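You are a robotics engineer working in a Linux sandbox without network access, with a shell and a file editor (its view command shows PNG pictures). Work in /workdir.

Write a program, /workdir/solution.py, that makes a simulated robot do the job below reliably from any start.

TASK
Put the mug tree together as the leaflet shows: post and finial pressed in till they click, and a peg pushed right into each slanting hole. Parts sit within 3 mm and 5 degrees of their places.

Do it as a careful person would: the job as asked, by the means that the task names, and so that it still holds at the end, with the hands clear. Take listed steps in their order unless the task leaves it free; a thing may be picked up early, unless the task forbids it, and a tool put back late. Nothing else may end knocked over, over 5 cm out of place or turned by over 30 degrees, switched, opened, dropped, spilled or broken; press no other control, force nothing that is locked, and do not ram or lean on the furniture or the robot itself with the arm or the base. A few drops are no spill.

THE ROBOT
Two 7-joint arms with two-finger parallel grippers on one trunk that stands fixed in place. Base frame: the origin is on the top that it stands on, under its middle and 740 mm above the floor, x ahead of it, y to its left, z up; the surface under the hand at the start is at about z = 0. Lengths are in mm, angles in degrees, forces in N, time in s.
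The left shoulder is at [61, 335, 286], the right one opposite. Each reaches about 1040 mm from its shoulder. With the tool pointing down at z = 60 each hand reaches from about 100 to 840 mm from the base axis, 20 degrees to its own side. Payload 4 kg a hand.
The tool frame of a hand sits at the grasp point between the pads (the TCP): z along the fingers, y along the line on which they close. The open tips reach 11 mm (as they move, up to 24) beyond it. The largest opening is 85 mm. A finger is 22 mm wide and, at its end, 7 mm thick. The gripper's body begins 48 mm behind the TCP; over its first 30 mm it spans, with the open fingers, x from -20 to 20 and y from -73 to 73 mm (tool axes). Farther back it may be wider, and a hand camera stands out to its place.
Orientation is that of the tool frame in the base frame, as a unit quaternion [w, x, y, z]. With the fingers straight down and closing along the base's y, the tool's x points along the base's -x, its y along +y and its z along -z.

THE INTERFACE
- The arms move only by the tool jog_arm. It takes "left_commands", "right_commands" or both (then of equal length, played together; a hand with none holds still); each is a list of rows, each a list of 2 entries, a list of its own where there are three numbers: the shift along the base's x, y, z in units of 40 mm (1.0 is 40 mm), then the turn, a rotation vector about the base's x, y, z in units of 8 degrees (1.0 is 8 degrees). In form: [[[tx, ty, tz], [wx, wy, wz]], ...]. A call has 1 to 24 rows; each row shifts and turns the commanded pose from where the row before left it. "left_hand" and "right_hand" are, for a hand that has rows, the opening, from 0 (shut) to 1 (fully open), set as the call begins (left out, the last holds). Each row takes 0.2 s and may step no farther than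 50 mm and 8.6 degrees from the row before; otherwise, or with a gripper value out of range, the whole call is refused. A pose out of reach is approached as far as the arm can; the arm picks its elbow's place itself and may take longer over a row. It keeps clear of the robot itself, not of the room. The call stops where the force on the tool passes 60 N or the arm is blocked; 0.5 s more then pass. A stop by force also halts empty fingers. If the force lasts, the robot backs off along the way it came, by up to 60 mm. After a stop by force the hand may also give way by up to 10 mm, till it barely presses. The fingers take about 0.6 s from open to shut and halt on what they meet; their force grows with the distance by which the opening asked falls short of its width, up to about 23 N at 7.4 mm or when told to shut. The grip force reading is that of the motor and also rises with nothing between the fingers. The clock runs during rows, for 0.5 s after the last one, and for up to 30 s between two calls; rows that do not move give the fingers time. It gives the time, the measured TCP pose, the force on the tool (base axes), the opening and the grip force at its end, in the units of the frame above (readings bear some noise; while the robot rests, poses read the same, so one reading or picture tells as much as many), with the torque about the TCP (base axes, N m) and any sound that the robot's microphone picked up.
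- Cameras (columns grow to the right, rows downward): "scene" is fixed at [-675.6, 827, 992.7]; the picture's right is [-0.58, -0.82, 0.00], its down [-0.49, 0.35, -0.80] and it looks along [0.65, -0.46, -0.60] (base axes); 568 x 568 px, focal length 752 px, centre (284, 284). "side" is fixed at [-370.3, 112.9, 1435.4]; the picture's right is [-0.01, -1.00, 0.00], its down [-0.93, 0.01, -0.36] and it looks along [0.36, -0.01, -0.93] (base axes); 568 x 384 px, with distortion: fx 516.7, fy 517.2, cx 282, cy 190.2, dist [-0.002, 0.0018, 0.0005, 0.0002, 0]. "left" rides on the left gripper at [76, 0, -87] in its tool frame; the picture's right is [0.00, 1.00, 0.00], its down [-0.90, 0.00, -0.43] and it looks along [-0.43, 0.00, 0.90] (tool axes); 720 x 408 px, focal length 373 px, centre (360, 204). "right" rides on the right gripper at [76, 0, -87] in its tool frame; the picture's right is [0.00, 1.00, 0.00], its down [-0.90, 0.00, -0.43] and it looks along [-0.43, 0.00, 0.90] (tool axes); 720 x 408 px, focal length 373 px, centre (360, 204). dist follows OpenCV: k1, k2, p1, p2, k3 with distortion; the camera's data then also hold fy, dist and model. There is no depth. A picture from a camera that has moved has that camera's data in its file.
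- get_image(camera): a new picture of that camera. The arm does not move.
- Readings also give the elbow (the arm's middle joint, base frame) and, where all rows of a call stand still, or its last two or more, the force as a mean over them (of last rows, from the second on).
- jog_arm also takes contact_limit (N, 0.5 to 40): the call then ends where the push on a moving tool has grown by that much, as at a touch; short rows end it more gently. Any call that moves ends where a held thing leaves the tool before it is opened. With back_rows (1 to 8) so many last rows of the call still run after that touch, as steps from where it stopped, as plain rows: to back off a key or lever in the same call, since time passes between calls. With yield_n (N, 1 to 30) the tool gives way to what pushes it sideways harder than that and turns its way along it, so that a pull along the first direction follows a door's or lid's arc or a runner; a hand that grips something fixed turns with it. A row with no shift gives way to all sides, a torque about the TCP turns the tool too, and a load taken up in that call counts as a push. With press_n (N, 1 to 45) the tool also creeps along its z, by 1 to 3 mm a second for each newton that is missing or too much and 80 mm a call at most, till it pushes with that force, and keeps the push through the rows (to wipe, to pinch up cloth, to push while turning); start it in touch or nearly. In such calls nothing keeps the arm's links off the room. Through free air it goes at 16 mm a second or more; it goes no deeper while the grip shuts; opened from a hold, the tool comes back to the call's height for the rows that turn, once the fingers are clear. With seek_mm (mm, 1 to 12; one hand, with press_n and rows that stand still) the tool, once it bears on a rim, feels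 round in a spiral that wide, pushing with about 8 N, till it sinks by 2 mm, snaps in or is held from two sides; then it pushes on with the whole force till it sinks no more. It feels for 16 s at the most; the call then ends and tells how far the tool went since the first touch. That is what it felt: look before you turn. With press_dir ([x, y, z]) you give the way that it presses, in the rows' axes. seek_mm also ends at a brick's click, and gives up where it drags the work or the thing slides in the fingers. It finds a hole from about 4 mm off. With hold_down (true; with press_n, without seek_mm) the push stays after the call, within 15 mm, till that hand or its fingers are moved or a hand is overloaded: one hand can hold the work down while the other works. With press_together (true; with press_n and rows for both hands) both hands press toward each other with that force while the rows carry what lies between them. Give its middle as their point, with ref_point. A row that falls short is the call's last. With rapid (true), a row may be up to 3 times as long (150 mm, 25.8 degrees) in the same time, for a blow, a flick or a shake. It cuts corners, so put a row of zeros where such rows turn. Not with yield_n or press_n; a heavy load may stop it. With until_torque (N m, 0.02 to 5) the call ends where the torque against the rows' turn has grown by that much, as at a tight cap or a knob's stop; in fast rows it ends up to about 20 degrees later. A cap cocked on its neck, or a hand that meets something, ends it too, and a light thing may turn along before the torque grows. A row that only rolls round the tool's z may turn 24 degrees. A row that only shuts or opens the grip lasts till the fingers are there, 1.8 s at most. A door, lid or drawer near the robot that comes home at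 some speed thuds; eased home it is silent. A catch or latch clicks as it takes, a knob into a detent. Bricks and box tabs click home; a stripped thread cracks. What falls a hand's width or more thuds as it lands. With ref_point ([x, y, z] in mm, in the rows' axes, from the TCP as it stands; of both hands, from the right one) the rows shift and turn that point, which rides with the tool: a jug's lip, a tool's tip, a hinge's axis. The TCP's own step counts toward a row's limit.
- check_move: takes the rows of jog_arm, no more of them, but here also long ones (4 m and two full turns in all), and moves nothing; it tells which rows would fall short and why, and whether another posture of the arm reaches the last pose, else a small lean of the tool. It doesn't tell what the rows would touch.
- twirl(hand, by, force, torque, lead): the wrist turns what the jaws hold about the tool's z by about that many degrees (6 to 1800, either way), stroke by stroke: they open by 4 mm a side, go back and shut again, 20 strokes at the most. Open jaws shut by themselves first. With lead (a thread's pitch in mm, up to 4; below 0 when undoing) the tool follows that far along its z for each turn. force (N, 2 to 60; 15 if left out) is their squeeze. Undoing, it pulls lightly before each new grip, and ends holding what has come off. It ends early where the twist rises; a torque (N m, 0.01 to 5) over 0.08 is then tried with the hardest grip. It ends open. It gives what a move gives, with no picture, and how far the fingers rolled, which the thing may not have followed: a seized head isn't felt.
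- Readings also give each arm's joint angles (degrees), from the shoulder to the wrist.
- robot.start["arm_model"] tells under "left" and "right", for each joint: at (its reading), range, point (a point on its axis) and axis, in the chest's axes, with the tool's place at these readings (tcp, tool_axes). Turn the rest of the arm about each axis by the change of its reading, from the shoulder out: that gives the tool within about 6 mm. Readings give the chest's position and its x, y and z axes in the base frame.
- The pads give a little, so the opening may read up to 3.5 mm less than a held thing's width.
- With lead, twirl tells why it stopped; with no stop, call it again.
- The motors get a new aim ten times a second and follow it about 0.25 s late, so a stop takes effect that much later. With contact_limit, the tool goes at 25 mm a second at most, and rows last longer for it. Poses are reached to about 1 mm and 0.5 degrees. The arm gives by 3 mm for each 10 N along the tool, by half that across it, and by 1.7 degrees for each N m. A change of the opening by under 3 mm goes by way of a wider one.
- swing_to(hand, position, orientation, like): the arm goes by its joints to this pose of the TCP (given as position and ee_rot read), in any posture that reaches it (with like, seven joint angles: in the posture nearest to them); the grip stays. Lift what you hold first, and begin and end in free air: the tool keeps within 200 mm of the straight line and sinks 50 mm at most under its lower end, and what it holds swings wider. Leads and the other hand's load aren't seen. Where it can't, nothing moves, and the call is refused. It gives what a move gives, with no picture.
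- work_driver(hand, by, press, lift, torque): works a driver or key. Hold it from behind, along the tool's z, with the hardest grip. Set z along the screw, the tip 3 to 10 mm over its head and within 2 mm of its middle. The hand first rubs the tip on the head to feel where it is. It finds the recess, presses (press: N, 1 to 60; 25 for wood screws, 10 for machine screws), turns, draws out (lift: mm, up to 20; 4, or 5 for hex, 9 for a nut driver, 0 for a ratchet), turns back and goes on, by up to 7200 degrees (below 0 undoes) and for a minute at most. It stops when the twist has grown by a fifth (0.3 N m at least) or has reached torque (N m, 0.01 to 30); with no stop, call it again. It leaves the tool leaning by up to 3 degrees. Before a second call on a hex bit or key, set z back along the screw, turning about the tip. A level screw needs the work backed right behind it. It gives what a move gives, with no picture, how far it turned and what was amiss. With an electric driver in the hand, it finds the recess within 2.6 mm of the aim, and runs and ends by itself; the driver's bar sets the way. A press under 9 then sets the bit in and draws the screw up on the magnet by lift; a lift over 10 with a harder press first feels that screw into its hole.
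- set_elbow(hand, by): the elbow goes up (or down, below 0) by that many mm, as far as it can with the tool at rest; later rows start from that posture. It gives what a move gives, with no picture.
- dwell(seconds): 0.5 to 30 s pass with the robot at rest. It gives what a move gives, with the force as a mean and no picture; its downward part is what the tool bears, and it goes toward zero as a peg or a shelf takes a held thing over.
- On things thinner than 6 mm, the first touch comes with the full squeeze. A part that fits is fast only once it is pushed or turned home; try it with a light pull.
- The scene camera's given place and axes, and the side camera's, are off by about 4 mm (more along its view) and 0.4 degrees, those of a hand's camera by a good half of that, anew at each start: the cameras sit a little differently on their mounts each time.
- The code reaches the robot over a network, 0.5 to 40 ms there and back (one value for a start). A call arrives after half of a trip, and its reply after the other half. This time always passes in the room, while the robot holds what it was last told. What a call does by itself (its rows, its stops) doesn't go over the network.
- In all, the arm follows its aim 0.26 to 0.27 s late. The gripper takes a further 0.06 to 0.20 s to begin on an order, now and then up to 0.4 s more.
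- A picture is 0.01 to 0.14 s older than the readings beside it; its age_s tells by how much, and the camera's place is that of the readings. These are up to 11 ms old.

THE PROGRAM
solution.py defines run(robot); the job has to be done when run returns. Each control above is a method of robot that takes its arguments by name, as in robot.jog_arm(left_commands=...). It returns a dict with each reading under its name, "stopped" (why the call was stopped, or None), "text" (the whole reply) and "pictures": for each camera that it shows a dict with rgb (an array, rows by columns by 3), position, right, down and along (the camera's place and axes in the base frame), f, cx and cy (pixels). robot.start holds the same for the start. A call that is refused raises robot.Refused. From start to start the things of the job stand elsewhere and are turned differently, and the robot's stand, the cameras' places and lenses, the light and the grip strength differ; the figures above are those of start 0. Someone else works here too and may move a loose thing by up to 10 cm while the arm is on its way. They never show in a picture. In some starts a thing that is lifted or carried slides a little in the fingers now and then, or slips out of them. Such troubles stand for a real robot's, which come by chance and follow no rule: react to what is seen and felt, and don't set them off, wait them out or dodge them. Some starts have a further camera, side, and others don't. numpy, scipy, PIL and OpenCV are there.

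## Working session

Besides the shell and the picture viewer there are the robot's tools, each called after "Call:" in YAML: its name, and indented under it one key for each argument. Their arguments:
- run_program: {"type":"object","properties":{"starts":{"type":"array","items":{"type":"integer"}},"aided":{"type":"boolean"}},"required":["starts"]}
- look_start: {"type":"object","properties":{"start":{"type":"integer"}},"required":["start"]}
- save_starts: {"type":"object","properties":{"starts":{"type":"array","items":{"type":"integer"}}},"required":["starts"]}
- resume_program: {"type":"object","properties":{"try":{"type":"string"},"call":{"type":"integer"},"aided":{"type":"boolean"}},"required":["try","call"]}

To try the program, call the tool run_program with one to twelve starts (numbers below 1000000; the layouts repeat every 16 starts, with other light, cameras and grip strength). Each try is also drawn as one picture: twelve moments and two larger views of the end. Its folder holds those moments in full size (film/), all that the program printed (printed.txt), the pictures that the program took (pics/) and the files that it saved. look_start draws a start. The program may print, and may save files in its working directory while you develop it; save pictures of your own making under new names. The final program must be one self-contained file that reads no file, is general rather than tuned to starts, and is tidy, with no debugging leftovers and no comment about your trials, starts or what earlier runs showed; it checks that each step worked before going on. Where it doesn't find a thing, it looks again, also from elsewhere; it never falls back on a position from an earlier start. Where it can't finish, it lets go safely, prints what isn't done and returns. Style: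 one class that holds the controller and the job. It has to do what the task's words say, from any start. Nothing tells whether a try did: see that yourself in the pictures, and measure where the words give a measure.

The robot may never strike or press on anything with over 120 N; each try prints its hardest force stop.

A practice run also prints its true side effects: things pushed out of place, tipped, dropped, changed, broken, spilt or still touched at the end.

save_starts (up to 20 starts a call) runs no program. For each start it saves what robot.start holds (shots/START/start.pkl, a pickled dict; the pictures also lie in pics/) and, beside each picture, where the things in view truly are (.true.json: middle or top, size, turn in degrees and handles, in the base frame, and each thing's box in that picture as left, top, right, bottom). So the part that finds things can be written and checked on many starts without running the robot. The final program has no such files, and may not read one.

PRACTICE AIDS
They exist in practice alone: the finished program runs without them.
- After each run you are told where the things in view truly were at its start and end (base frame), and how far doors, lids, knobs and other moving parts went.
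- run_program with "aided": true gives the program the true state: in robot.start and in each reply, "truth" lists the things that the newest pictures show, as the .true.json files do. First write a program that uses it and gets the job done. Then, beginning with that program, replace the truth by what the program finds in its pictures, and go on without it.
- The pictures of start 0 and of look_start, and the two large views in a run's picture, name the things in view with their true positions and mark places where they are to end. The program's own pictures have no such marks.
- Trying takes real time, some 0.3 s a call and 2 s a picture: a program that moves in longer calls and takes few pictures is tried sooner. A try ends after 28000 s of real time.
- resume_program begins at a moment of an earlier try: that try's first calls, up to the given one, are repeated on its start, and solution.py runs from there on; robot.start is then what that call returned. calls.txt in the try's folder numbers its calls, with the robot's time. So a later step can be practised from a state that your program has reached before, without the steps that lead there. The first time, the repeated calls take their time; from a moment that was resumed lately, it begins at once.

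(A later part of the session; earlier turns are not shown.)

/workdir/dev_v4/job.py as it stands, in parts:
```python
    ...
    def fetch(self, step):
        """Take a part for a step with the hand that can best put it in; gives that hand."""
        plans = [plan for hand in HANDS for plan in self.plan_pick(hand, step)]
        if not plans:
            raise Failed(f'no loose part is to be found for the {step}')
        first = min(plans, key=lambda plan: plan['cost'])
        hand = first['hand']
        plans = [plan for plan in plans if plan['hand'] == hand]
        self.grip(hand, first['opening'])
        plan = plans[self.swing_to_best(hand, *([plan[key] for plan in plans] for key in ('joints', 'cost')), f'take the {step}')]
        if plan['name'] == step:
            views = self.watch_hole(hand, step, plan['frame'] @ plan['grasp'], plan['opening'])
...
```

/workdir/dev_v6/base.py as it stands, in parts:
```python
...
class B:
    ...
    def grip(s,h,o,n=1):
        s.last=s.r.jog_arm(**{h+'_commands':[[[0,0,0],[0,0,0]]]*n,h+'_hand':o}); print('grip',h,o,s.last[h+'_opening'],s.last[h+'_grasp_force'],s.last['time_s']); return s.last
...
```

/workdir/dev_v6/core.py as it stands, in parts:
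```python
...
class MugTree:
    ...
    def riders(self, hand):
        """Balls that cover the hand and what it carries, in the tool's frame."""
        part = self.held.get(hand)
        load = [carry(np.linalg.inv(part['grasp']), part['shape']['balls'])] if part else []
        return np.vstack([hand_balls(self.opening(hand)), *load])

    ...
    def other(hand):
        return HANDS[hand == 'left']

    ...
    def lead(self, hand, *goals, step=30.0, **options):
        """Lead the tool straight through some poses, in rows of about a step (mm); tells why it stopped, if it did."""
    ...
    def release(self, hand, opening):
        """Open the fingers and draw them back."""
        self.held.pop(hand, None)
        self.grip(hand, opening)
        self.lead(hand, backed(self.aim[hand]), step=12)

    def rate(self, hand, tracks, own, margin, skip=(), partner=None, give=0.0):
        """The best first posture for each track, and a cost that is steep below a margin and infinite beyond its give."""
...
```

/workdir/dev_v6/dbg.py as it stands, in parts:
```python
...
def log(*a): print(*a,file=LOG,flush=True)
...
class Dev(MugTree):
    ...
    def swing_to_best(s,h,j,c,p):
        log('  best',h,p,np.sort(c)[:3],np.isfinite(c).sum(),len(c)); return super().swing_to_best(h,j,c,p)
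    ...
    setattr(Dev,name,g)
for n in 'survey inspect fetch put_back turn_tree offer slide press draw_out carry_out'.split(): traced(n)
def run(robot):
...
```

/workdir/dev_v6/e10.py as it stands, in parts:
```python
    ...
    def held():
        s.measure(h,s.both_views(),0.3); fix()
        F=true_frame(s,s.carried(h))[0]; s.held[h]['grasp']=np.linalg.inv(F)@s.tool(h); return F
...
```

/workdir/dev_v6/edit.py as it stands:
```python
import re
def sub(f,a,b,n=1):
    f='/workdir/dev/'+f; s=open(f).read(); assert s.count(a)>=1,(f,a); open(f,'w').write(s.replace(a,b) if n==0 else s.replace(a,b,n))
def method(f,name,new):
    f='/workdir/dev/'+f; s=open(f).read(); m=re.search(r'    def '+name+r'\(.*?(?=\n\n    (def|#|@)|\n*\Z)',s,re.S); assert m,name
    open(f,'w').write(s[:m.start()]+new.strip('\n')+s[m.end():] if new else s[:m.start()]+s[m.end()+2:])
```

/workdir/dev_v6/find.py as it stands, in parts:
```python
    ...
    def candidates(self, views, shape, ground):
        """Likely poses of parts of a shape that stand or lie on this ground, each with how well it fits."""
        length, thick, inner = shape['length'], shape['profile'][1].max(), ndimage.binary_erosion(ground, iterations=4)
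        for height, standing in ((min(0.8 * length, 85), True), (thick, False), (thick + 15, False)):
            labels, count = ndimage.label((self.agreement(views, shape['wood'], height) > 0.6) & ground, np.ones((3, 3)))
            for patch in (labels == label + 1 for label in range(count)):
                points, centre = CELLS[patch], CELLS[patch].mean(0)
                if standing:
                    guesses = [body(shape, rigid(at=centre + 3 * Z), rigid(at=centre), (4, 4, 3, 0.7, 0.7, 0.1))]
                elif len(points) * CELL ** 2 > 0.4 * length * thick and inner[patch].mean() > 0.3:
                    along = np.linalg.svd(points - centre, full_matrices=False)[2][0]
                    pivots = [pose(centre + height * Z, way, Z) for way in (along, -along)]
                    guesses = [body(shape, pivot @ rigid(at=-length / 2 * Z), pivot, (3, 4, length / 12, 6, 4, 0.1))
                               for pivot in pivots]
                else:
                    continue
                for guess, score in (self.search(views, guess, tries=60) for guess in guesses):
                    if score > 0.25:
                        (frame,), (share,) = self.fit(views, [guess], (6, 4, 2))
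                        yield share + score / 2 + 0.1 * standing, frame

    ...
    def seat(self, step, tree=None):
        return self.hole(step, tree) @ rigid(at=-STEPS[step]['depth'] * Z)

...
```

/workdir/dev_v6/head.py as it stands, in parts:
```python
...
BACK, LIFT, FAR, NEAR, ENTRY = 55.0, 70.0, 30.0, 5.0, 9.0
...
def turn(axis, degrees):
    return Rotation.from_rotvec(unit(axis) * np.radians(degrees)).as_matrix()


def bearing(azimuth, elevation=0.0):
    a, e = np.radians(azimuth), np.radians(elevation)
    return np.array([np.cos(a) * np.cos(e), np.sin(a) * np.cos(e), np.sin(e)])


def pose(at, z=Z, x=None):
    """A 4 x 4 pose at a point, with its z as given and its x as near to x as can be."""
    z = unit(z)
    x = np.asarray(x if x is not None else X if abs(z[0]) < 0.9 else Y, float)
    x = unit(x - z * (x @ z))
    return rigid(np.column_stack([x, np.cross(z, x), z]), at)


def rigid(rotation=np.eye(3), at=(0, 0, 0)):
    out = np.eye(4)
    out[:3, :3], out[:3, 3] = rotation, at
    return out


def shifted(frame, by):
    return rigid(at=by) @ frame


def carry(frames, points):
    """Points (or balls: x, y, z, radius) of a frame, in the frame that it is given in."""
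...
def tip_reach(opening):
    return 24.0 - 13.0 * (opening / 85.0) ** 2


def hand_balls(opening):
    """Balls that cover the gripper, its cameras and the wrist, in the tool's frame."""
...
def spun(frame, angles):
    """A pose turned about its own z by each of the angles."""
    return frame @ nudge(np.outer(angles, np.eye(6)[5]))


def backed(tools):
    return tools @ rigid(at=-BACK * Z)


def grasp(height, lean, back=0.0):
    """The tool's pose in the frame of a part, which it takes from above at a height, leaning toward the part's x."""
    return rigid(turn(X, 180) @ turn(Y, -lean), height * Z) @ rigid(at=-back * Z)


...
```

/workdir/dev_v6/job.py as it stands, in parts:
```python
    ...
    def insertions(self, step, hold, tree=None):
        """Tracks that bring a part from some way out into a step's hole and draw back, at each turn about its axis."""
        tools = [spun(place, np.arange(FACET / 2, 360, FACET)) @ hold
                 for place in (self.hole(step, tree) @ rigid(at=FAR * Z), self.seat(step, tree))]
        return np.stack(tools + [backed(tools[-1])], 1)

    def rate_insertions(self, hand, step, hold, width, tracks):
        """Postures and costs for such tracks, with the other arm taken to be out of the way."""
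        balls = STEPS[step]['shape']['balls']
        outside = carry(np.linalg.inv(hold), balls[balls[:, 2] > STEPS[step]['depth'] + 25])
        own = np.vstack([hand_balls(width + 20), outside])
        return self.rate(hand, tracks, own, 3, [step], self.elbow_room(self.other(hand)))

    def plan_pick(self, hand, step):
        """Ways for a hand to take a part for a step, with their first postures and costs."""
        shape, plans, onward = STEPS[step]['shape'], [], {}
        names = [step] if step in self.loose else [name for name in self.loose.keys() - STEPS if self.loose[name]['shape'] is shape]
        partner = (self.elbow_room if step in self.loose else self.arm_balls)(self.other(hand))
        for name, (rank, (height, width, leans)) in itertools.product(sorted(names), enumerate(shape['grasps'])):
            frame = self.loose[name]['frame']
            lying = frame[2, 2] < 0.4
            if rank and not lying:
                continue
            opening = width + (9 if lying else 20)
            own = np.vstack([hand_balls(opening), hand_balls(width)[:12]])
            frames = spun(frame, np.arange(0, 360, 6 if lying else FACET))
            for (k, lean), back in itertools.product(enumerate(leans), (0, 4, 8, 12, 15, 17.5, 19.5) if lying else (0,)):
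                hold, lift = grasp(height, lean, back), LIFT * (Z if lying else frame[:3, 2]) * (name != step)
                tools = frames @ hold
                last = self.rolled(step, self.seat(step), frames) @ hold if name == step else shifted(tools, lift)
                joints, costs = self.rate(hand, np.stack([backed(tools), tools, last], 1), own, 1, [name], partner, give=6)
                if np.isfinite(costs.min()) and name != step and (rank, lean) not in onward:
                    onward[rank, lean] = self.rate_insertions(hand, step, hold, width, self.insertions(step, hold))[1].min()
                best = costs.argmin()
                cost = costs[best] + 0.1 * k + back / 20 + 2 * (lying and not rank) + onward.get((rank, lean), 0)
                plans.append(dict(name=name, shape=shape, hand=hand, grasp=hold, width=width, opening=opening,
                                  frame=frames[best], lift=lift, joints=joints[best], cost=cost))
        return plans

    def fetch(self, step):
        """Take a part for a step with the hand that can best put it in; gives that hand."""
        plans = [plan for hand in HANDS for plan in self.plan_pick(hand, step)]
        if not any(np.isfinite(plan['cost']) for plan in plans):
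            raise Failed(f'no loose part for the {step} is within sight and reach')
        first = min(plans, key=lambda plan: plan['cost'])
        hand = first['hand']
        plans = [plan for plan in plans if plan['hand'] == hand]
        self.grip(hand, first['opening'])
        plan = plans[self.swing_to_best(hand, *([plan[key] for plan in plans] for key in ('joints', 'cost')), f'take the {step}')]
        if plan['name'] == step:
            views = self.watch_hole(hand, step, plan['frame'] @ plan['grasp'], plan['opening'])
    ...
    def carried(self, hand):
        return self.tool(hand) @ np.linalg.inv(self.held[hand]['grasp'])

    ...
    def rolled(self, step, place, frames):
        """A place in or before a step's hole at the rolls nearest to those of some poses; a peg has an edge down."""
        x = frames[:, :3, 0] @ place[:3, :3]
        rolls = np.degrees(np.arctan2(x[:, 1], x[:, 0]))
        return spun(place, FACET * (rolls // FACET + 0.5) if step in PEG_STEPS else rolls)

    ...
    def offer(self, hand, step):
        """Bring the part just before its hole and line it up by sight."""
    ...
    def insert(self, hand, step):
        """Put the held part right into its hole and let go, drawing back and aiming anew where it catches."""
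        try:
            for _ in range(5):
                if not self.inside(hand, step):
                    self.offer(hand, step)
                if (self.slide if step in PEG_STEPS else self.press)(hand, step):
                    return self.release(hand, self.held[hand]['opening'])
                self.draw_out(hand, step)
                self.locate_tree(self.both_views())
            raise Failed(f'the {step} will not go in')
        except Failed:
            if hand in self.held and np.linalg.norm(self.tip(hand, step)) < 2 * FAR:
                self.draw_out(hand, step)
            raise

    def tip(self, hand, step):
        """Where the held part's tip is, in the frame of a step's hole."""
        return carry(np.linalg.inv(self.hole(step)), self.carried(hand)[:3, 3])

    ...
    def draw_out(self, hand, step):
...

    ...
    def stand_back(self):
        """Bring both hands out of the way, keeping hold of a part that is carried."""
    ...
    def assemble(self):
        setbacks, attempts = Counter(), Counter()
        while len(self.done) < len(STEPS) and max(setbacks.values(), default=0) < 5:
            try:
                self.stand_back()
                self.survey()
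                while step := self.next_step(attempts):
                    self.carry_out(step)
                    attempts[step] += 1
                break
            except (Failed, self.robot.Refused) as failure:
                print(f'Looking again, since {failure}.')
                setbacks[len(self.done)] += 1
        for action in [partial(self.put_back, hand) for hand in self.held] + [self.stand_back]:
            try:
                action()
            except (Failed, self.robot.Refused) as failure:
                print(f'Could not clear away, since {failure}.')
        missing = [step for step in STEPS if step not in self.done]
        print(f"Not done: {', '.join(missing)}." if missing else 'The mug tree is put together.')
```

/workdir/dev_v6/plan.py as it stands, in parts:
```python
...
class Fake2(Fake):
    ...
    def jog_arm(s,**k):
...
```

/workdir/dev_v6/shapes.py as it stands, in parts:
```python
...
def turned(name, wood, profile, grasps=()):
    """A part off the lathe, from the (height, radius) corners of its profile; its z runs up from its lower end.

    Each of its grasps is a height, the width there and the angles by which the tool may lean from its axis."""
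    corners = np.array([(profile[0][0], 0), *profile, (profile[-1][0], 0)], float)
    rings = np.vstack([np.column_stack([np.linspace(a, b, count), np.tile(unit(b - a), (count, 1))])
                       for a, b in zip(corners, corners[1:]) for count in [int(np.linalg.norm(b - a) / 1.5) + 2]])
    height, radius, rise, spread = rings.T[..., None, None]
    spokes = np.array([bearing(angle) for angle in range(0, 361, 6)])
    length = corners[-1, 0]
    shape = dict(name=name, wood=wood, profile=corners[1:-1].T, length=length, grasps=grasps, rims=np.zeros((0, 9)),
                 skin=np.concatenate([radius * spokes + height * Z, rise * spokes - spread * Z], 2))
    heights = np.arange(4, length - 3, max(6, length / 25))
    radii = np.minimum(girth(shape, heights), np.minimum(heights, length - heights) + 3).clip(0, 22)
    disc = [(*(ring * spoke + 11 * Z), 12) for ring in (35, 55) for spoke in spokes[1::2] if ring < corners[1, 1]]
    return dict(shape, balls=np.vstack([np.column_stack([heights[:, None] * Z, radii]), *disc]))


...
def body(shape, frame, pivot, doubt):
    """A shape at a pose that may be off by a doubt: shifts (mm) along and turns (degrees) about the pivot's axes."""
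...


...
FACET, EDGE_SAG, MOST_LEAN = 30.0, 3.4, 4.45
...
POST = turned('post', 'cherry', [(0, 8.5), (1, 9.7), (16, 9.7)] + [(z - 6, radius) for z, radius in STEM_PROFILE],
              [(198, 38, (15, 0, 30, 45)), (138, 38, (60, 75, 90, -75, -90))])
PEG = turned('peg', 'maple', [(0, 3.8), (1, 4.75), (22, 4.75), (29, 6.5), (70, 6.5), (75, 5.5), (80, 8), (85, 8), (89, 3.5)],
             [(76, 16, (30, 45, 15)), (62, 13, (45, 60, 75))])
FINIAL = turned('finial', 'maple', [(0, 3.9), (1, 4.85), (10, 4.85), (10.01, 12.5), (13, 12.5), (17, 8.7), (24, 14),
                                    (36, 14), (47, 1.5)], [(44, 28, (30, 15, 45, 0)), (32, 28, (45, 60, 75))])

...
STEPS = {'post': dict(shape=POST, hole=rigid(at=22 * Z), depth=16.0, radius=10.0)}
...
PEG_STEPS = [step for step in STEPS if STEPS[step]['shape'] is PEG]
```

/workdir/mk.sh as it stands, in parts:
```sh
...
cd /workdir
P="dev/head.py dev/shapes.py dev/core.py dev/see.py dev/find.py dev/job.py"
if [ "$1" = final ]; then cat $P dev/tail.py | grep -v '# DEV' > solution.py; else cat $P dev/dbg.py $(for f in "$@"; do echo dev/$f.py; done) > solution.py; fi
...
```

```bash
cd /workdir; python3 - <<'E'
import sys
sys.path.insert(0,'/workdir/dev')
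from edit import *
sub('head.py','''def grasp(height, lean, back=0.0):
    """The tool's pose in the frame of a part, which it takes from above at a height, leaning toward the part's x."""
    return rigid(turn(X, 180) @ turn(Y, -lean), height * Z) @ rigid(at=-back * Z)
''','''def grasp(height, lean):
    """The tool's pose in the frame of a part, which it takes from above at a height, leaning toward the part's x."""
    return rigid(turn(X, 180) @ turn(Y, -lean), height * Z)


def pinch(height, lean, width, depth):
    """Such a grasp with the ends of the fingers alone, which reach only by a depth past the part's axis."""
    corner = np.array([-7 * np.sign(lean * (90 - abs(lean))), 0, tip_reach(width) - 4])
    return shifted(grasp(height, lean), np.sign(lean) * (4 - depth) * X) @ rigid(at=-corner)


def holds(shape, upright):
    """The ways to take a part that is upright, or one that lies: the grasp, the width between the pads and a cost."""
    (height, width, leans), *others = shape['grasps']
    if upright:
        return [[(grasp(height, lean), width, 0.1 * k)] for k, lean in enumerate(leans)]
    return [[(pinch(height, lean, width, share * width / 2), width, 0.1 * k + 4 * (0.8 - share)) for share in (0.75, 0.45, 0.15, -0.25)]
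            for height, width, leans in others for k, lean in enumerate(leans)]
''')
sub('head.py','''    Each of its grasps is a height, the width there and the angles by which the tool may lean from its axis."""''',
'''    Each of its grasps is a height, the width there and the angles by which the tool may lean from its axis. The first
    is for the part as it stands, the others are for the part as it lies."""''') if 0 else None
sub('shapes.py','''    Each of its grasps is a height, the width there and the angles by which the tool may lean from its axis."""''',
'''    Each of its grasps is a height, the width there and the angles by which the tool may lean from its axis. The first
    is for the part as it stands, the others are for the part as it lies."""''')
sub('shapes.py','''[(198, 38, (15, 0, 30, 45)), (138, 38, (60, 75, 90, -75, -90))]''','''[(198, 38, (15, 0, 30, 45)), (138, 38, (60, 75, 90, -75, -90, 45)), (86, 38, (90, -90, -120))]''')
sub('shapes.py','''[(76, 16, (30, 45, 15)), (62, 13, (45, 60, 75))]''','''[(76, 16, (30, 45, 15)), (82, 16, (45, 30, 60)), (62, 13, (45, 60, 75)), (40, 13, (90, -90, -110, -135))]''')
sub('shapes.py','''[(44, 28, (30, 15, 45, 0)), (32, 28, (45, 60, 75))]''','''[(44, 28, (30, 15, 45, 0)), (30, 28, (45, 60, 75, 90, -90, -110, -135))]''')
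method('job.py','plan_pick','''
    def plan_pick(self, hand, step):
        """Ways for a hand to take a part for a step, with their first postures and costs."""
        shape, plans, onward = STEPS[step]['shape'], [], {}
        names = [step] if step in self.loose else [name for name in self.loose.keys() - STEPS if self.loose[name]['shape'] is shape]
        partner = (self.elbow_room if step in self.loose else self.arm_balls)(self.other(hand))
        for name in sorted(names):
            frame = self.loose[name]['frame']
            upright = name == step or frame[2, 2] > 0.95
            frames = spun(frame, np.arange(0, 360, FACET if upright else 6))
            lift = LIFT * (frame[:3, 2] if upright else Z) * (name != step)
            for k, ways in enumerate(holds(shape, upright)):
                for hold, width, cost in ways:
                    opening, tools = width + (20 if upright else 9), frames @ hold
                    own = np.vstack([hand_balls(opening), hand_balls(width)[:12]])
                    last = self.rolled(step, self.seat(step), frames) @ hold if name == step else shifted(tools, lift)
                    joints, costs = self.rate(hand, np.stack([backed(tools), tools, last], 1), own, 1, [name], partner, give=6)
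                    if np.isinf(costs[best := costs.argmin()]):
                        continue
                    if name != step and (upright, k) not in onward:
                        onward[upright, k] = self.rate_insertions(hand, step, hold, width, self.insertions(step, hold))[1].min()
                    later = onward.get((upright, k), 0)
                    plans.append(dict(name=name, shape=shape, hand=hand, grasp=hold, width=width, opening=opening, lift=lift,
                                      frame=frames[best], joints=joints[best], cost=costs[best] + cost + min(later, 6),
                                      chances=1 if np.isinf(later) else 2))
        return plans
''')
sub('job.py',"        if not any(np.isfinite(plan['cost']) for plan in plans):","        if not plans:")
method('job.py','put_back','''
    def lay_down(self, hand):
        """Lay the held part on an open spot of the table, where either hand can take it afresh."""
        own, part = self.riders(hand), self.held[hand]
        spots = self.tree[:3, 3] + self.random.uniform((-20, -300, 0), (220, 300, 0), (1200, 3))
        pitches = self.random.choice((0, 0, 15), len(spots))
        tools = np.array([pose(spot, bearing(self.random.uniform(0, 360), pitch), way * Z) @ part['grasp']
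                          for spot, pitch, way in zip(spots, pitches, itertools.cycle((1, -1)))])
        tools[:, 2, 3] += 1 - (carry(tools, own) @ (0, 0, 1, -1)).min(1)
        tracks = np.stack([shifted(tools, LIFT * Z), tools, backed(tools)], 1)
        joints, costs = self.rate(hand, tracks, own, 25, ['table'])
        costs += pitches / 15 + tools[:, 2, 2] + abs(spots[:, 1] - self.tree[1, 3]) / 300
        self.lead(hand, tools[self.swing_to_best(hand, joints, costs, 'lay the part down')], step=12, contact_limit=5)
        self.release(hand, part['opening'])
''')
sub('job.py','''            if hand in self.held and np.linalg.norm(self.tip(hand, step)) < 2 * FAR:
                self.draw_out(hand, step)
            raise
''','''            if part := self.held.get(hand):
                if np.linalg.norm(self.tip(hand, step)) < 2 * FAR:
                    self.draw_out(hand, step)
                part['chances'] -= 1
                if part['chances'] < 1:
                    self.lay_down(hand)
            raise
''')
sub('job.py','partial(self.put_back, hand)','partial(self.lay_down, hand)')
sub('job.py','default=0) < 5:','default=0) < 6:')
sub('dbg.py','put_back','lay_down')
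sub('find.py','''                    guesses = [body(shape, rigid(at=centre + 3 * Z), rigid(at=centre), (4, 4, 3, 0.7, 0.7, 0.1))]''',
'''                    guesses = [body(shape, rigid(at=centre + rise * Z), rigid(at=centre), (4, 4, 0.7, 0.7, 0.7, 0.1))
                               for rise in ((0.5, 8) if shape is FINIAL else (0.5,))]''')
E
grep -n "grasp(" dev/*.py | grep -v "^dev/t\|^dev/e\|_old"; cat /tmp/planA.txt; ls cks
```

```text
dev/head.py:113:def grasp(height, lean):
dev/head.py:121:    return shifted(grasp(height, lean), np.sign(lean) * (4 - depth) * X) @ rigid(at=-corner)
dev/head.py:128:        return [[(grasp(height, lean), width, 0.1 * k)] for k, lean in enumerate(leans)]
dev/job.py:216:        steps, hold, here, costs = [step for step in PEG_STEPS if step not in self.filled()], grasp(76, 30), self.tree, []
  27 L11 tree [153.  50.] OK   swings 133 turns 1 cpu 94 route 28s [(82, 27), (0, 9), (2, 1)] watch 36 2.7  ['noroute left take the lower peg 2 5s']
  32 L 0 tree [205. -43.] OK   swings 131 turns 1 cpu 71 route 7s [(84, 2), (0, 0), (0, 0)] watch 34 2.6  
  33 L 1 tree [238.  54.] OK   swings 148 turns 1 cpu 81 route 21s [(80, 39), (4, 1), (0, 0)] watch 21 2.8  
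  11 L11 tree [143.  45.] OK   swings 127 turns 1 cpu 61 route 12s [(77, 23), (1, 1), (0, 0)] watch 37 2.6  
0.gz
1.gz
10.gz
11.gz
12.gz
13.gz
14.gz
15.gz
2.gz
3.gz
4.gz
5.gz
6.gz
7.gz
8.gz
9.gz
```

```bash
cd /workdir; sed -i 's/min(later, 6)/min(later, 10)/' dev/job.py; cat > dev/scatter.py <<'E'

# ---- scatter some parts before the job
_sv=Dev.survey; _sw=Dev.swing
def _swing(s,hand,path):
    if getattr(s,'cut',None) is None or hand not in s.held: return _sw(s,hand,path)
    d=np.append(0,np.cumsum(np.abs(np.diff(path,axis=0)).max(1))); at=s.cut*d[-1]; s.cut=None
    q=np.array([np.interp(at,d,c) for c in path.T])
    if at>3: _sw(s,hand,np.vstack([path[d<at-1],q]))
    log('DROP',s.held[hand]['name'],s.carried(hand)[:3,3].round())
    s.now=s.robot.jog_arm(**{hand+'_commands':[[[0,0,0],[0,0,0]]]*3,hand+'_hand':0.7}); s.ncall+=1
    s.grip(hand,0)
Dev.swing=_swing
def _survey(s):
    _sv(s)
    if hasattr(s,'scattered'): return
    s.scattered=1; rng=np.random.default_rng(int(abs(s.tree[0,3]*1000)))
    for step in ['finial']+list(rng.choice(PEG_STEPS,3))+['post']*int(rng.random()<0.4):
        try:
            s.step=step; hand=s.fetch(str(step)); s.cut=rng.random(); s.offer(hand,str(step))
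        except Failed as e: log('scatter:',e)
        s.cut=None; s.stand_back()
    _sv(s); log('SCATTERED',[(n,p['frame'][:3,3].round().tolist(),p['frame'][:3,2].round(2).tolist()) for n,p in s.loose.items()])
Dev.survey=_survey
E
./mk.sh ck scatter; pkill -f "plan.py 40 200"; pkill -f plan.py; cat /tmp/planA.txt | tail -3
```

```text
  33 L 1 tree [238.  54.] OK   swings 148 turns 1 cpu 81 route 21s [(80, 39), (4, 1), (0, 0)] watch 21 2.8  
  11 L11 tree [143.  45.] OK   swings 127 turns 1 cpu 61 route 12s [(77, 23), (1, 1), (0, 0)] watch 37 2.6  
   9 L 9 tree [128.  35.] OK   swings 147 turns 1 cpu 84 route 28s [(80, 59), (3, 1), (1, 0)] watch 70 2.4  
```

Call:
run_program:
  starts: [48,49,50,51,52,54,59,61]
  aided: true

```text
start 48: the program ran to its end; ended at 1376 s after 659 calls; force stops 0; side effects: none; picture: runs/036_start48/film.png
truly, at the start (base frame, mm): mug tree foot middle [175.0, 17.0, 11.0], turned 95.0 degrees; maple peg middle [3.0, 221.0, 45.0], turned -81.0 degrees; maple peg middle [11.0, 167.0, 45.0], turned -81.0 degrees; maple peg middle [57.0, 229.0, 45.0], turned -81.0 degrees; maple peg middle [65.0, 176.0, 45.0], turned -81.0 degrees; maple peg middle [111.0, 238.0, 45.0], turned -81.0 degrees; maple peg middle [120.0, 184.0, 45.0], turned -81.0 degrees; mug tree post middle [232.0, -262.0, 120.0], turned 161.0 degrees; maple finial middle [0.0, -144.0, 24.0], turned -46.0 degrees; leaflet middle [447.0, 570.0, 133.0], turned -90.0 degrees; leaflet middle [427.0, -17.0, 133.0], turned -83.0 degrees; purple pen blank middle [255.0, 720.0, 44.0], turned -90.0 degrees; yellow pen blank middle [255.0, 420.0, 40.0], turned -90.0 degrees; left peg board middle [183.0, 720.0, 20.0], turned -90.0 degrees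; end bushing middle [207.0, 420.0, 27.0], turned -90.0 degrees; post board middle [128.0, -130.0, 9.0], turned -90.0 degrees
truly, at the end (base frame, mm): mug tree foot middle [174.0, 17.0, 11.0], turned 80.0 degrees; maple peg middle [134.0, 32.0, 111.0], turned -66.0 degrees; maple peg middle [214.0, 4.0, 111.0], turned 52.0 degrees; maple peg middle [207.0, 45.0, 165.0], turned -137.0 degrees; maple peg middle [167.0, 60.0, 219.0], turned 144.0 degrees; maple peg middle [142.0, -11.0, 165.0], turned 112.0 degrees; maple peg middle [183.0, -24.0, 219.0], turned -129.0 degrees; mug tree post middle [174.0, 17.0, 126.0], turned 160.0 degrees; maple finial middle [174.0, 17.0, 260.0], turned -8.0 degrees; yellow pen blank middle [255.0, 420.0, 40.0], turned -90.0 degrees; leaflet middle [447.0, 570.0, 133.0], turned -90.0 degrees; end bushing middle [207.0, 420.0, 27.0], turned -90.0 degrees; black spacer middle [159.0, 420.0, 25.0], turned -90.0 degrees; knurled mandrel nut middle [198.0, 345.0, 8.0], turned -90.0 degrees; right peg board middle [183.0, 420.0, 20.0], turned -90.0 degrees
Looking again, since the right arm finds no way to put in the upper peg 2.
The mug tree is put together.

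start 49: the program ran to its end; ended at 1785 s after 855 calls; force stops 0; side effects: none; picture: runs/036_start49/film.png
truly, at the start (base frame, mm): mug tree foot middle [238.0, 18.0, 11.0], turned 88.0 degrees; maple peg middle [-2.0, 160.0, 45.0], turned -80.0 degrees; maple peg middle [7.0, 107.0, 45.0], turned -80.0 degrees; maple peg middle [52.0, 170.0, 45.0], turned -80.0 degrees; maple peg middle [61.0, 117.0, 45.0], turned -80.0 degrees; maple peg middle [106.0, 179.0, 45.0], turned -80.0 degrees; maple peg middle [115.0, 126.0, 45.0], turned -80.0 degrees; mug tree post middle [249.0, -107.0, 120.0], turned 127.0 degrees; maple finial middle [17.0, -127.0, 32.0], turned -86.0 degrees; leaflet middle [447.0, 570.0, 133.0], turned -90.0 degrees; leaflet middle [446.0, -39.0, 133.0], turned -84.0 degrees; yellow pen blank middle [255.0, 420.0, 40.0], turned -90.0 degrees; end bushing middle [207.0, 420.0, 27.0], turned -90.0 degrees; right peg board middle [183.0, 420.0, 20.0], turned -90.0 degrees; black spacer middle [159.0, 420.0, 25.0], turned -90.0 degrees; purple pen blank middle [255.0, 720.0, 44.0], turned -90.0 degrees
truly, at the end (base frame, mm): mug tree foot middle [240.0, 20.0, 11.0], turned 71.0 degrees; maple peg middle [238.0, 63.0, 111.0], turned 46.0 degrees; maple peg middle [279.0, 1.0, 165.0], turned 64.0 degrees; maple peg middle [244.0, -23.0, 111.0], turned -12.0 degrees; maple peg middle [80.0, 43.0, 7.0], turned -118.0 degrees; maple peg middle [264.0, -315.0, 7.0], turned 29.0 degrees; maple peg middle [202.0, 40.0, 165.0], turned 80.0 degrees; mug tree post middle [240.0, 20.0, 126.0], turned 94.0 degrees; maple finial middle [11.0, 61.0, 14.0], turned 171.0 degrees; yellow pen blank middle [255.0, 420.0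, 40.0], turned -90.0 degrees; leaflet middle [447.0, 570.0, 133.0], turned -90.0 degrees; end bushing middle [207.0, 420.0, 27.0], turned -90.0 degrees; black spacer middle [159.0, 420.0, 25.0], turned -90.0 degrees; knurled mandrel nut middle [198.0, 345.0, 8.0], turned -90.0 degrees; right peg board middle [183.0, 420.0, 20.0], turned -90.0 degrees
Looking again, since the lower peg 1 will not go in.
Looking again, since the fingers missed the peg.
Looking again, since stopped in row 6 (right hand): the force on the tool changed by as much as was asked; the commanded pose now lies on the row's line, as far along as the tool got.
Looking again, since stopped in row 6 (right hand): the force on the tool changed by as much as was asked; the commanded pose now lies on the row's line, as far along as the tool got.
Looking again, since stopped in row 6 (left hand): the force on the tool changed by as much as was asked; the commanded pose now lies on the row's line, as far along as the tool got.
Looking again, since stopped in row 5 (right hand): the force on the tool changed by as much as was asked; the commanded pose now lies on the row's line, as far along as the tool got.
Looking again, since the peg has slipped out of the fingers.
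Not done: upper peg 1, upper peg 2, finial.

start 50: the program ran to its end; ended at 2182 s after 983 calls; force stops 0; side effects: none; picture: runs/036_start50/film.png
truly, at the start (base frame, mm): mug tree foot middle [172.0, 40.0, 11.0], turned -71.0 degrees; maple peg middle [158.0, 284.0, 45.0], turned -98.0 degrees; maple peg middle [150.0, 230.0, 45.0], turned -98.0 degrees; maple peg middle [212.0, 276.0, 45.0], turned -98.0 degrees; maple peg middle [205.0, 223.0, 45.0], turned -98.0 degrees; maple peg middle [267.0, 268.0, 45.0], turned -98.0 degrees; maple peg middle [259.0, 215.0, 45.0], turned -98.0 degrees; mug tree post middle [269.0, -228.0, 120.0], turned -71.0 degrees; maple finial middle [33.0, -187.0, 32.0], turned -64.0 degrees; leaflet middle [447.0, 570.0, 133.0], turned -90.0 degrees; leaflet middle [491.0, 38.0, 133.0], turned -79.0 degrees; yellow pen blank middle [255.0, 420.0, 40.0], turned -90.0 degrees; dowel board middle [208.0, 249.0, 9.0], turned -98.0 degrees; right peg board middle [183.0, 420.0, 20.0], turned -90.0 degrees; left peg board middle [183.0, 720.0, 20.0], turned -90.0 degrees; knurled mandrel nut middle [198.0, 345.0, 8.0], turned -90.0 degrees
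truly, at the end (base frame, mm): mug tree foot middle [176.0, 40.0, 11.0], turned -73.0 degrees; maple peg middle [138.0, 21.0, 165.0], turned -59.0 degrees; maple peg middle [213.0, 18.0, 111.0], turned 61.0 degrees; maple peg middle [140.0, 63.0, 111.0], turned 54.0 degrees; maple peg middle [179.0, 83.0, 219.0], turned -165.0 degrees; maple peg middle [215.0, 59.0, 165.0], turned 169.0 degrees; maple peg middle [175.0, -2.0, 219.0], turned -2.0 degrees; mug tree post middle [176.0, 40.0, 126.0], turned 148.0 degrees; maple finial middle [42.0, -44.0, 14.0], turned -86.0 degrees; yellow pen blank middle [255.0, 420.0, 40.0], turned -90.0 degrees; leaflet middle [447.0, 570.0, 133.0], turned -90.0 degrees; knurled mandrel nut middle [198.0, 345.0, 8.0], turned -90.0 degrees; right peg board middle [183.0, 420.0, 20.0], turned -90.0 degrees
Looking again, since the left hand falls short.
Looking again, since the left hand falls short.
Looking again, since stopped in row 6 (left hand): the force on the tool changed by as much as was asked; the commanded pose now lies on the row's line, as far along as the tool got.
Looking again, since the left hand falls short.
Looking again, since stopped in row 6 (left hand): the force on the tool changed by as much as was asked; the commanded pose now lies on the row's line, as far along as the tool got.
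Looking again, since stopped in row 6 (left hand): the force on the tool changed by as much as was asked; the commanded pose now lies on the row's line, as far along as the tool got.
Not done: finial.

start 51: the program ran to its end; ended at 2522 s after 1070 calls; force stops 0; side effects: none; picture: runs/036_start51/film.png
truly, at the start (base frame, mm): mug tree foot middle [202.0, 56.0, 11.0], turned 14.0 degrees; maple peg middle [179.0, 243.0, 45.0], turned -84.0 degrees; maple peg middle [184.0, 189.0, 45.0], turned -84.0 degrees; maple peg middle [234.0, 249.0, 45.0], turned -84.0 degrees; maple peg middle [239.0, 195.0, 45.0], turned -84.0 degrees; maple peg middle [288.0, 254.0, 45.0], turned -84.0 degrees; maple peg middle [294.0, 201.0, 45.0], turned -84.0 degrees; mug tree post middle [350.0, 47.0, 20.0], turned 175.0 degrees; maple finial middle [123.0, -179.0, 32.0], turned -68.0 degrees; leaflet middle [447.0, 570.0, 133.0], turned -90.0 degrees; leaflet middle [471.0, 118.0, 133.0], turned -96.0 degrees; yellow pen blank middle [255.0, 420.0, 40.0], turned -90.0 degrees; post board middle [165.0, -163.0, 9.0], turned -68.0 degrees; dowel board middle [236.0, 222.0, 9.0], turned -84.0 degrees; end bushing middle [207.0, 420.0, 27.0], turned -90.0 degrees; right peg board middle [183.0, 420.0, 20.0], turned -90.0 degrees
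truly, at the end (base frame, mm): mug tree foot middle [202.0, 59.0, 11.0], turned -16.0 degrees; maple peg middle [198.0, 101.0, 165.0], turned -158.0 degrees; maple peg middle [43.0, 51.0, 7.0], turned -89.0 degrees; maple peg middle [167.0, 34.0, 111.0], turned -54.0 degrees; maple peg middle [206.0, 16.0, 165.0], turned -175.0 degrees; maple peg middle [236.0, 84.0, 111.0], turned 127.0 degrees; maple peg middle [193.0, 136.0, 7.0], turned -64.0 degrees; mug tree post middle [202.0, 59.0, 126.0], turned -145.0 degrees; maple finial middle [128.0, 243.0, 14.0], turned 79.0 degrees; yellow pen blank middle [255.0, 420.0, 40.0], turned -90.0 degrees; leaflet middle [447.0, 570.0, 133.0], turned -90.0 degrees; end bushing middle [207.0, 420.0, 27.0], turned -90.0 degrees; black spacer middle [159.0, 420.0, 25.0], turned -90.0 degrees; right peg board middle [183.0, 420.0, 20.0], turned -90.0 degrees; knurled mandrel nut middle [198.0, 345.0, 8.0], turned -90.0 degrees
Looking again, since the left hand falls short.
Looking again, since the fingers missed the peg.
Looking again, since the fingers missed the peg.
Looking again, since the right hand falls short.
Looking again, since the right hand falls short.
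Looking again, since the right hand falls short.
Not done: upper peg 1, upper peg 2, finial.

start 52: the program ran to its end; ended at 1532 s after 686 calls; force stops 0; side effects: none; picture: runs/036_start52/film.png
truly, at the start (base frame, mm): mug tree foot middle [189.0, 7.0, 11.0], turned 172.0 degrees; maple peg middle [124.0, 214.0, 45.0], turned -101.0 degrees; maple peg middle [113.0, 161.0, 45.0], turned -101.0 degrees; maple peg middle [178.0, 203.0, 45.0], turned -101.0 degrees; maple peg middle [167.0, 150.0, 45.0], turned -101.0 degrees; maple peg middle [232.0, 192.0, 45.0], turned -101.0 degrees; maple peg middle [221.0, 139.0, 45.0], turned -101.0 degrees; mug tree post middle [264.0, -209.0, 120.0], turned 148.0 degrees; maple finial middle [68.0, -145.0, 32.0], turned -113.0 degrees; leaflet middle [470.0, 116.0, 133.0], turned -83.0 degrees; leaflet middle [447.0, 570.0, 133.0], turned -90.0 degrees; yellow pen blank middle [255.0, 420.0, 40.0], turned -90.0 degrees; end bushing middle [207.0, 420.0, 27.0], turned -90.0 degrees; knurled mandrel nut middle [198.0, 345.0, 8.0], turned -90.0 degrees; right peg board middle [183.0, 420.0, 20.0], turned -90.0 degrees; black spacer middle [159.0, 420.0, 25.0], turned -90.0 degrees
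truly, at the end (base frame, mm): mug tree foot middle [189.0, 7.0, 11.0], turned 172.0 degrees; maple peg middle [221.0, 36.0, 165.0], turned 150.0 degrees; maple peg middle [148.0, 19.0, 111.0], turned -90.0 degrees; maple peg middle [230.0, -6.0, 111.0], turned 164.0 degrees; maple peg middle [62.0, 46.0, 7.0], turned -102.0 degrees; maple peg middle [111.0, -73.0, 7.0], turned -129.0 degrees; maple peg middle [157.0, -22.0, 165.0], turned -9.0 degrees; mug tree post middle [189.0, 7.0, 126.0], turned 163.0 degrees; maple finial middle [152.0, 112.0, 14.0], turned -106.0 degrees; yellow pen blank middle [255.0, 420.0, 40.0], turned -90.0 degrees; end bushing middle [207.0, 420.0, 27.0], turned -90.0 degrees; leaflet middle [447.0, 570.0, 133.0], turned -90.0 degrees; knurled mandrel nut middle [198.0, 345.0, 8.0], turned -90.0 degrees; black spacer middle [159.0, 420.0, 25.0], turned -90.0 degrees; right peg board middle [183.0, 420.0, 20.0], turned -90.0 degrees
Looking again, since the fingers missed the peg.
Looking again, since stopped in row 6 (left hand): the force on the tool changed by as much as was asked; the commanded pose now lies on the row's line, as far along as the tool got.
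Looking again, since stopped in row 5 (left hand): the force on the tool changed by as much as was asked; the commanded pose now lies on the row's line, as far along as the tool got.
Looking again, since stopped in row 6 (left hand): the force on the tool changed by as much as was asked; the commanded pose now lies on the row's line, as far along as the tool got.
Looking again, since stopped in row 6 (left hand): the force on the tool changed by as much as was asked; the commanded pose now lies on the row's line, as far along as the tool got.
Looking again, since the peg has slipped out of the fingers.
Not done: upper peg 1, upper peg 2, finial.

start 54: the program ran to its end; ended at 1615 s after 736 calls; force stops 0; side effects: none; picture: runs/036_start54/film.png
truly, at the start (base frame, mm): mug tree foot middle [162.0, 46.0, 11.0], turned -166.0 degrees; maple peg middle [158.0, 252.0, 45.0], turned -90.0 degrees; maple peg middle [158.0, 198.0, 45.0], turned -90.0 degrees; maple peg middle [213.0, 252.0, 45.0], turned -90.0 degrees; maple peg middle [213.0, 198.0, 45.0], turned -90.0 degrees; maple peg middle [268.0, 252.0, 45.0], turned -90.0 degrees; maple peg middle [268.0, 198.0, 45.0], turned -90.0 degrees; mug tree post middle [133.0, -224.0, 120.0], turned -23.0 degrees; maple finial middle [0.0, -238.0, 24.0], turned 141.0 degrees; leaflet middle [465.0, 44.0, 133.0], turned -86.0 degrees; leaflet middle [447.0, 570.0, 133.0], turned -90.0 degrees; yellow pen blank middle [255.0, 420.0, 40.0], turned -90.0 degrees; dowel board middle [213.0, 225.0, 9.0], turned -90.0 degrees; post board middle [128.0, -130.0, 9.0], turned -90.0 degrees; end bushing middle [207.0, 420.0, 27.0], turned -90.0 degrees; purple pen blank middle [255.0,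 720.0, 44.0], turned -90.0 degrees
truly, at the end (base frame, mm): mug tree foot middle [164.0, 43.0, 11.0], turned -166.0 degrees; maple peg middle [131.0, 69.0, 165.0], turned -113.0 degrees; maple peg middle [124.0, 27.0, 219.0], turned -83.0 degrees; maple peg middle [159.0, 0.0, 111.0], turned -9.0 degrees; maple peg middle [198.0, 16.0, 165.0], turned -95.0 degrees; maple peg middle [169.0, 85.0, 111.0], turned 172.0 degrees; maple peg middle [204.0, 58.0, 219.0], turned 94.0 degrees; mug tree post middle [164.0, 43.0, 126.0], turned -98.0 degrees; maple finial middle [164.0, 43.0, 260.0], turned 144.0 degrees; yellow pen blank middle [255.0, 420.0, 40.0], turned -90.0 degrees; leaflet middle [447.0, 570.0, 133.0], turned -90.0 degrees; end bushing middle [207.0, 420.0, 27.0], turned -90.0 degrees; black spacer middle [159.0, 420.0, 25.0], turned -90.0 degrees; knurled mandrel nut middle [198.0, 345.0, 8.0], turned -90.0 degrees; right peg board middle [183.0, 420.0, 20.0], turned -90.0 degrees
Looking again, since the peg is not where it was.
Looking again, since the fingers missed the peg.
The mug tree is put together.

start 59: the program ran to its end; ended at 4359 s after 1897 calls; force stops 0; side effects: none; picture: runs/036_start59/film.png
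truly, at the start (base frame, mm): mug tree foot middle [144.0, 45.0, 11.0], turned 95.0 degrees; maple peg middle [42.0, 227.0, 45.0], turned -83.0 degrees; maple peg middle [48.0, 174.0, 45.0], turned -83.0 degrees; maple peg middle [96.0, 234.0, 45.0], turned -83.0 degrees; maple peg middle [103.0, 180.0, 45.0], turned -83.0 degrees; maple peg middle [151.0, 240.0, 45.0], turned -83.0 degrees; maple peg middle [157.0, 186.0, 45.0], turned -83.0 degrees; mug tree post middle [278.0, -48.0, 120.0], turned 140.0 degrees; maple finial middle [59.0, -107.0, 32.0], turned -87.0 degrees; leaflet middle [447.0, 570.0, 133.0], turned -90.0 degrees; leaflet middle [472.0, 76.0, 133.0], turned -84.0 degrees; purple pen blank middle [255.0, 720.0, 44.0], turned -90.0 degrees; yellow pen blank middle [255.0, 420.0, 40.0], turned -90.0 degrees; left peg board middle [183.0, 720.0, 20.0], turned -90.0 degrees; end bushing middle [207.0, 420.0, 27.0], turned -90.0 degrees; post board middle [104.0, -104.0, 9.0], turned -87.0 degrees
truly, at the end (base frame, mm): mug tree foot middle [147.0, 44.0, 11.0], turned 79.0 degrees; maple peg middle [183.0, 67.0, 165.0], turned -101.0 degrees; maple peg middle [109.0, 64.0, 111.0], turned -116.0 degrees; maple peg middle [185.0, 24.0, 111.0], turned 79.0 degrees; maple peg middle [111.0, 21.0, 165.0], turned 82.0 degrees; maple peg middle [149.0, 1.0, 219.0], turned 148.0 degrees; maple peg middle [145.0, 87.0, 219.0], turned 22.0 degrees; mug tree post middle [147.0, 44.0, 126.0], turned 153.0 degrees; maple finial middle [147.0, 44.0, 260.0], turned -65.0 degrees; yellow pen blank middle [255.0, 420.0, 40.0], turned -90.0 degrees; leaflet middle [447.0, 570.0, 133.0], turned -90.0 degrees; end bushing middle [207.0, 420.0, 27.0], turned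 -90.0 degrees; black spacer middle [159.0, 420.0, 25.0], turned -90.0 degrees; knurled mandrel nut middle [198.0, 345.0, 8.0], turned -90.0 degrees; right peg board middle [183.0, 420.0, 20.0], turned -90.0 degrees
Looking again, since the post has slipped out of the fingers.
Looking again, since stopped in row 6 (left hand): the force on the tool changed by as much as was asked; the commanded pose now lies on the row's line, as far along as the tool got.
Looking again, since the left arm finds no way to put in the middle peg 2.
Looking again, since the fingers missed the peg.
Looking again, since stopped in row 6 (left hand): the force on the tool changed by as much as was asked; the commanded pose now lies on the row's line, as far along as the tool got.
Looking again, since stopped in row 6 (right hand): the force on the tool changed by as much as was asked; the commanded pose now lies on the row's line, as far along as the tool got.
Looking again, since stopped in row 6 (right hand): the force on the tool changed by as much as was asked; the commanded pose now lies on the row's line, as far along as the tool got.
Looking again, since stopped in row 6 (right hand): the force on the tool changed by as much as was asked; the commanded pose now lies on the row's line, as far along as the tool got.
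Looking again, since stopped in row 6 (right hand): the force on the tool changed by as much as was asked; the commanded pose now lies on the row's line, as far along as the tool got.
Looking again, since stopped in row 6 (left hand): the force on the tool changed by as much as was asked; the commanded pose now lies on the row's line, as far along as the tool got.
Looking again, since stopped in row 6 (left hand): the force on the tool changed by as much as was asked; the commanded pose now lies on the row's line, as far along as the tool got.
Looking again, since stopped in row 6 (left hand): the force on the tool changed by as much as was asked; the commanded pose now lies on the row's line, as far along as the tool got.
Looking again, since the fingers missed the peg.
Looking again, since the fingers missed the finial.
Looking again, since the fingers missed the finial.
Looking again, since stopped in row 6 (right hand): the force on the tool changed by as much as was asked; the commanded pose now lies on the row's line, as far along as the tool got.
Looking again, since the fingers missed the finial.
Looking again, since the finial has slipped out of the fingers.
The mug tree is put together.

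start 61: the program ran to its end; ended at 1934 s after 914 calls; force stops 0; side effects: none; picture: runs/036_start61/film.png
truly, at the start (base frame, mm): mug tree foot middle [171.0, 25.0, 11.0], turned 51.0 degrees; maple peg middle [183.0, 283.0, 45.0], turned -111.0 degrees; maple peg middle [164.0, 233.0, 45.0], turned -111.0 degrees; maple peg middle [234.0, 264.0, 45.0], turned -111.0 degrees; maple peg middle [215.0, 213.0, 45.0], turned -111.0 degrees; maple peg middle [286.0, 244.0, 45.0], turned -111.0 degrees; maple peg middle [266.0, 194.0, 45.0], turned -111.0 degrees; mug tree post middle [278.0, -158.0, 120.0], turned -16.0 degrees; maple finial middle [54.0, -138.0, 32.0], turned -97.0 degrees; leaflet middle [473.0, 60.0, 133.0], turned -100.0 degrees; leaflet middle [447.0, 570.0, 133.0], turned -90.0 degrees; purple pen blank middle [255.0, 720.0, 44.0], turned -90.0 degrees; dowel board middle [225.0, 239.0, 9.0], turned -111.0 degrees; yellow pen blank middle [255.0, 420.0, 40.0], turned -90.0 degrees; post board middle [99.0, -144.0, 9.0], turned -97.0 degrees; left peg board middle [183.0, 720.0, 20.0], turned -90.0 degrees
truly, at the end (base frame, mm): mug tree foot middle [157.0, 26.0, 11.0], turned 74.0 degrees; maple peg middle [151.0, 68.0, 165.0], turned -156.0 degrees; maple peg middle [123.0, -1.0, 111.0], turned -49.0 degrees; maple peg middle [117.0, 41.0, 219.0], turned 21.0 degrees; maple peg middle [191.0, 52.0, 111.0], turned 143.0 degrees; maple peg middle [196.0, 9.0, 219.0], turned 28.0 degrees; maple peg middle [164.0, -17.0, 165.0], turned 144.0 degrees; mug tree post middle [157.0, 26.0, 126.0], turned -142.0 degrees; maple finial middle [68.0, -35.0, 14.0], turned -152.0 degrees; yellow pen blank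 middle [255.0, 420.0, 40.0], turned -90.0 degrees; leaflet middle [447.0, 570.0, 133.0], turned -90.0 degrees; knurled mandrel nut middle [198.0, 345.0, 8.0], turned -90.0 degrees; right peg board middle [183.0, 420.0, 20.0], turned -90.0 degrees
Looking again, since no loose part for the upper peg 1 is within sight and reach.
Looking again, since no loose part for the finial is within sight and reach.
Looking again, since no loose part for the finial is within sight and reach.
Looking again, since no loose part for the finial is within sight and reach.
Looking again, since no loose part for the finial is within sight and reach.
Looking again, since no loose part for the finial is within sight and reach.
Looking again, since no loose part for the finial is within sight and reach.
Not done: finial.
```

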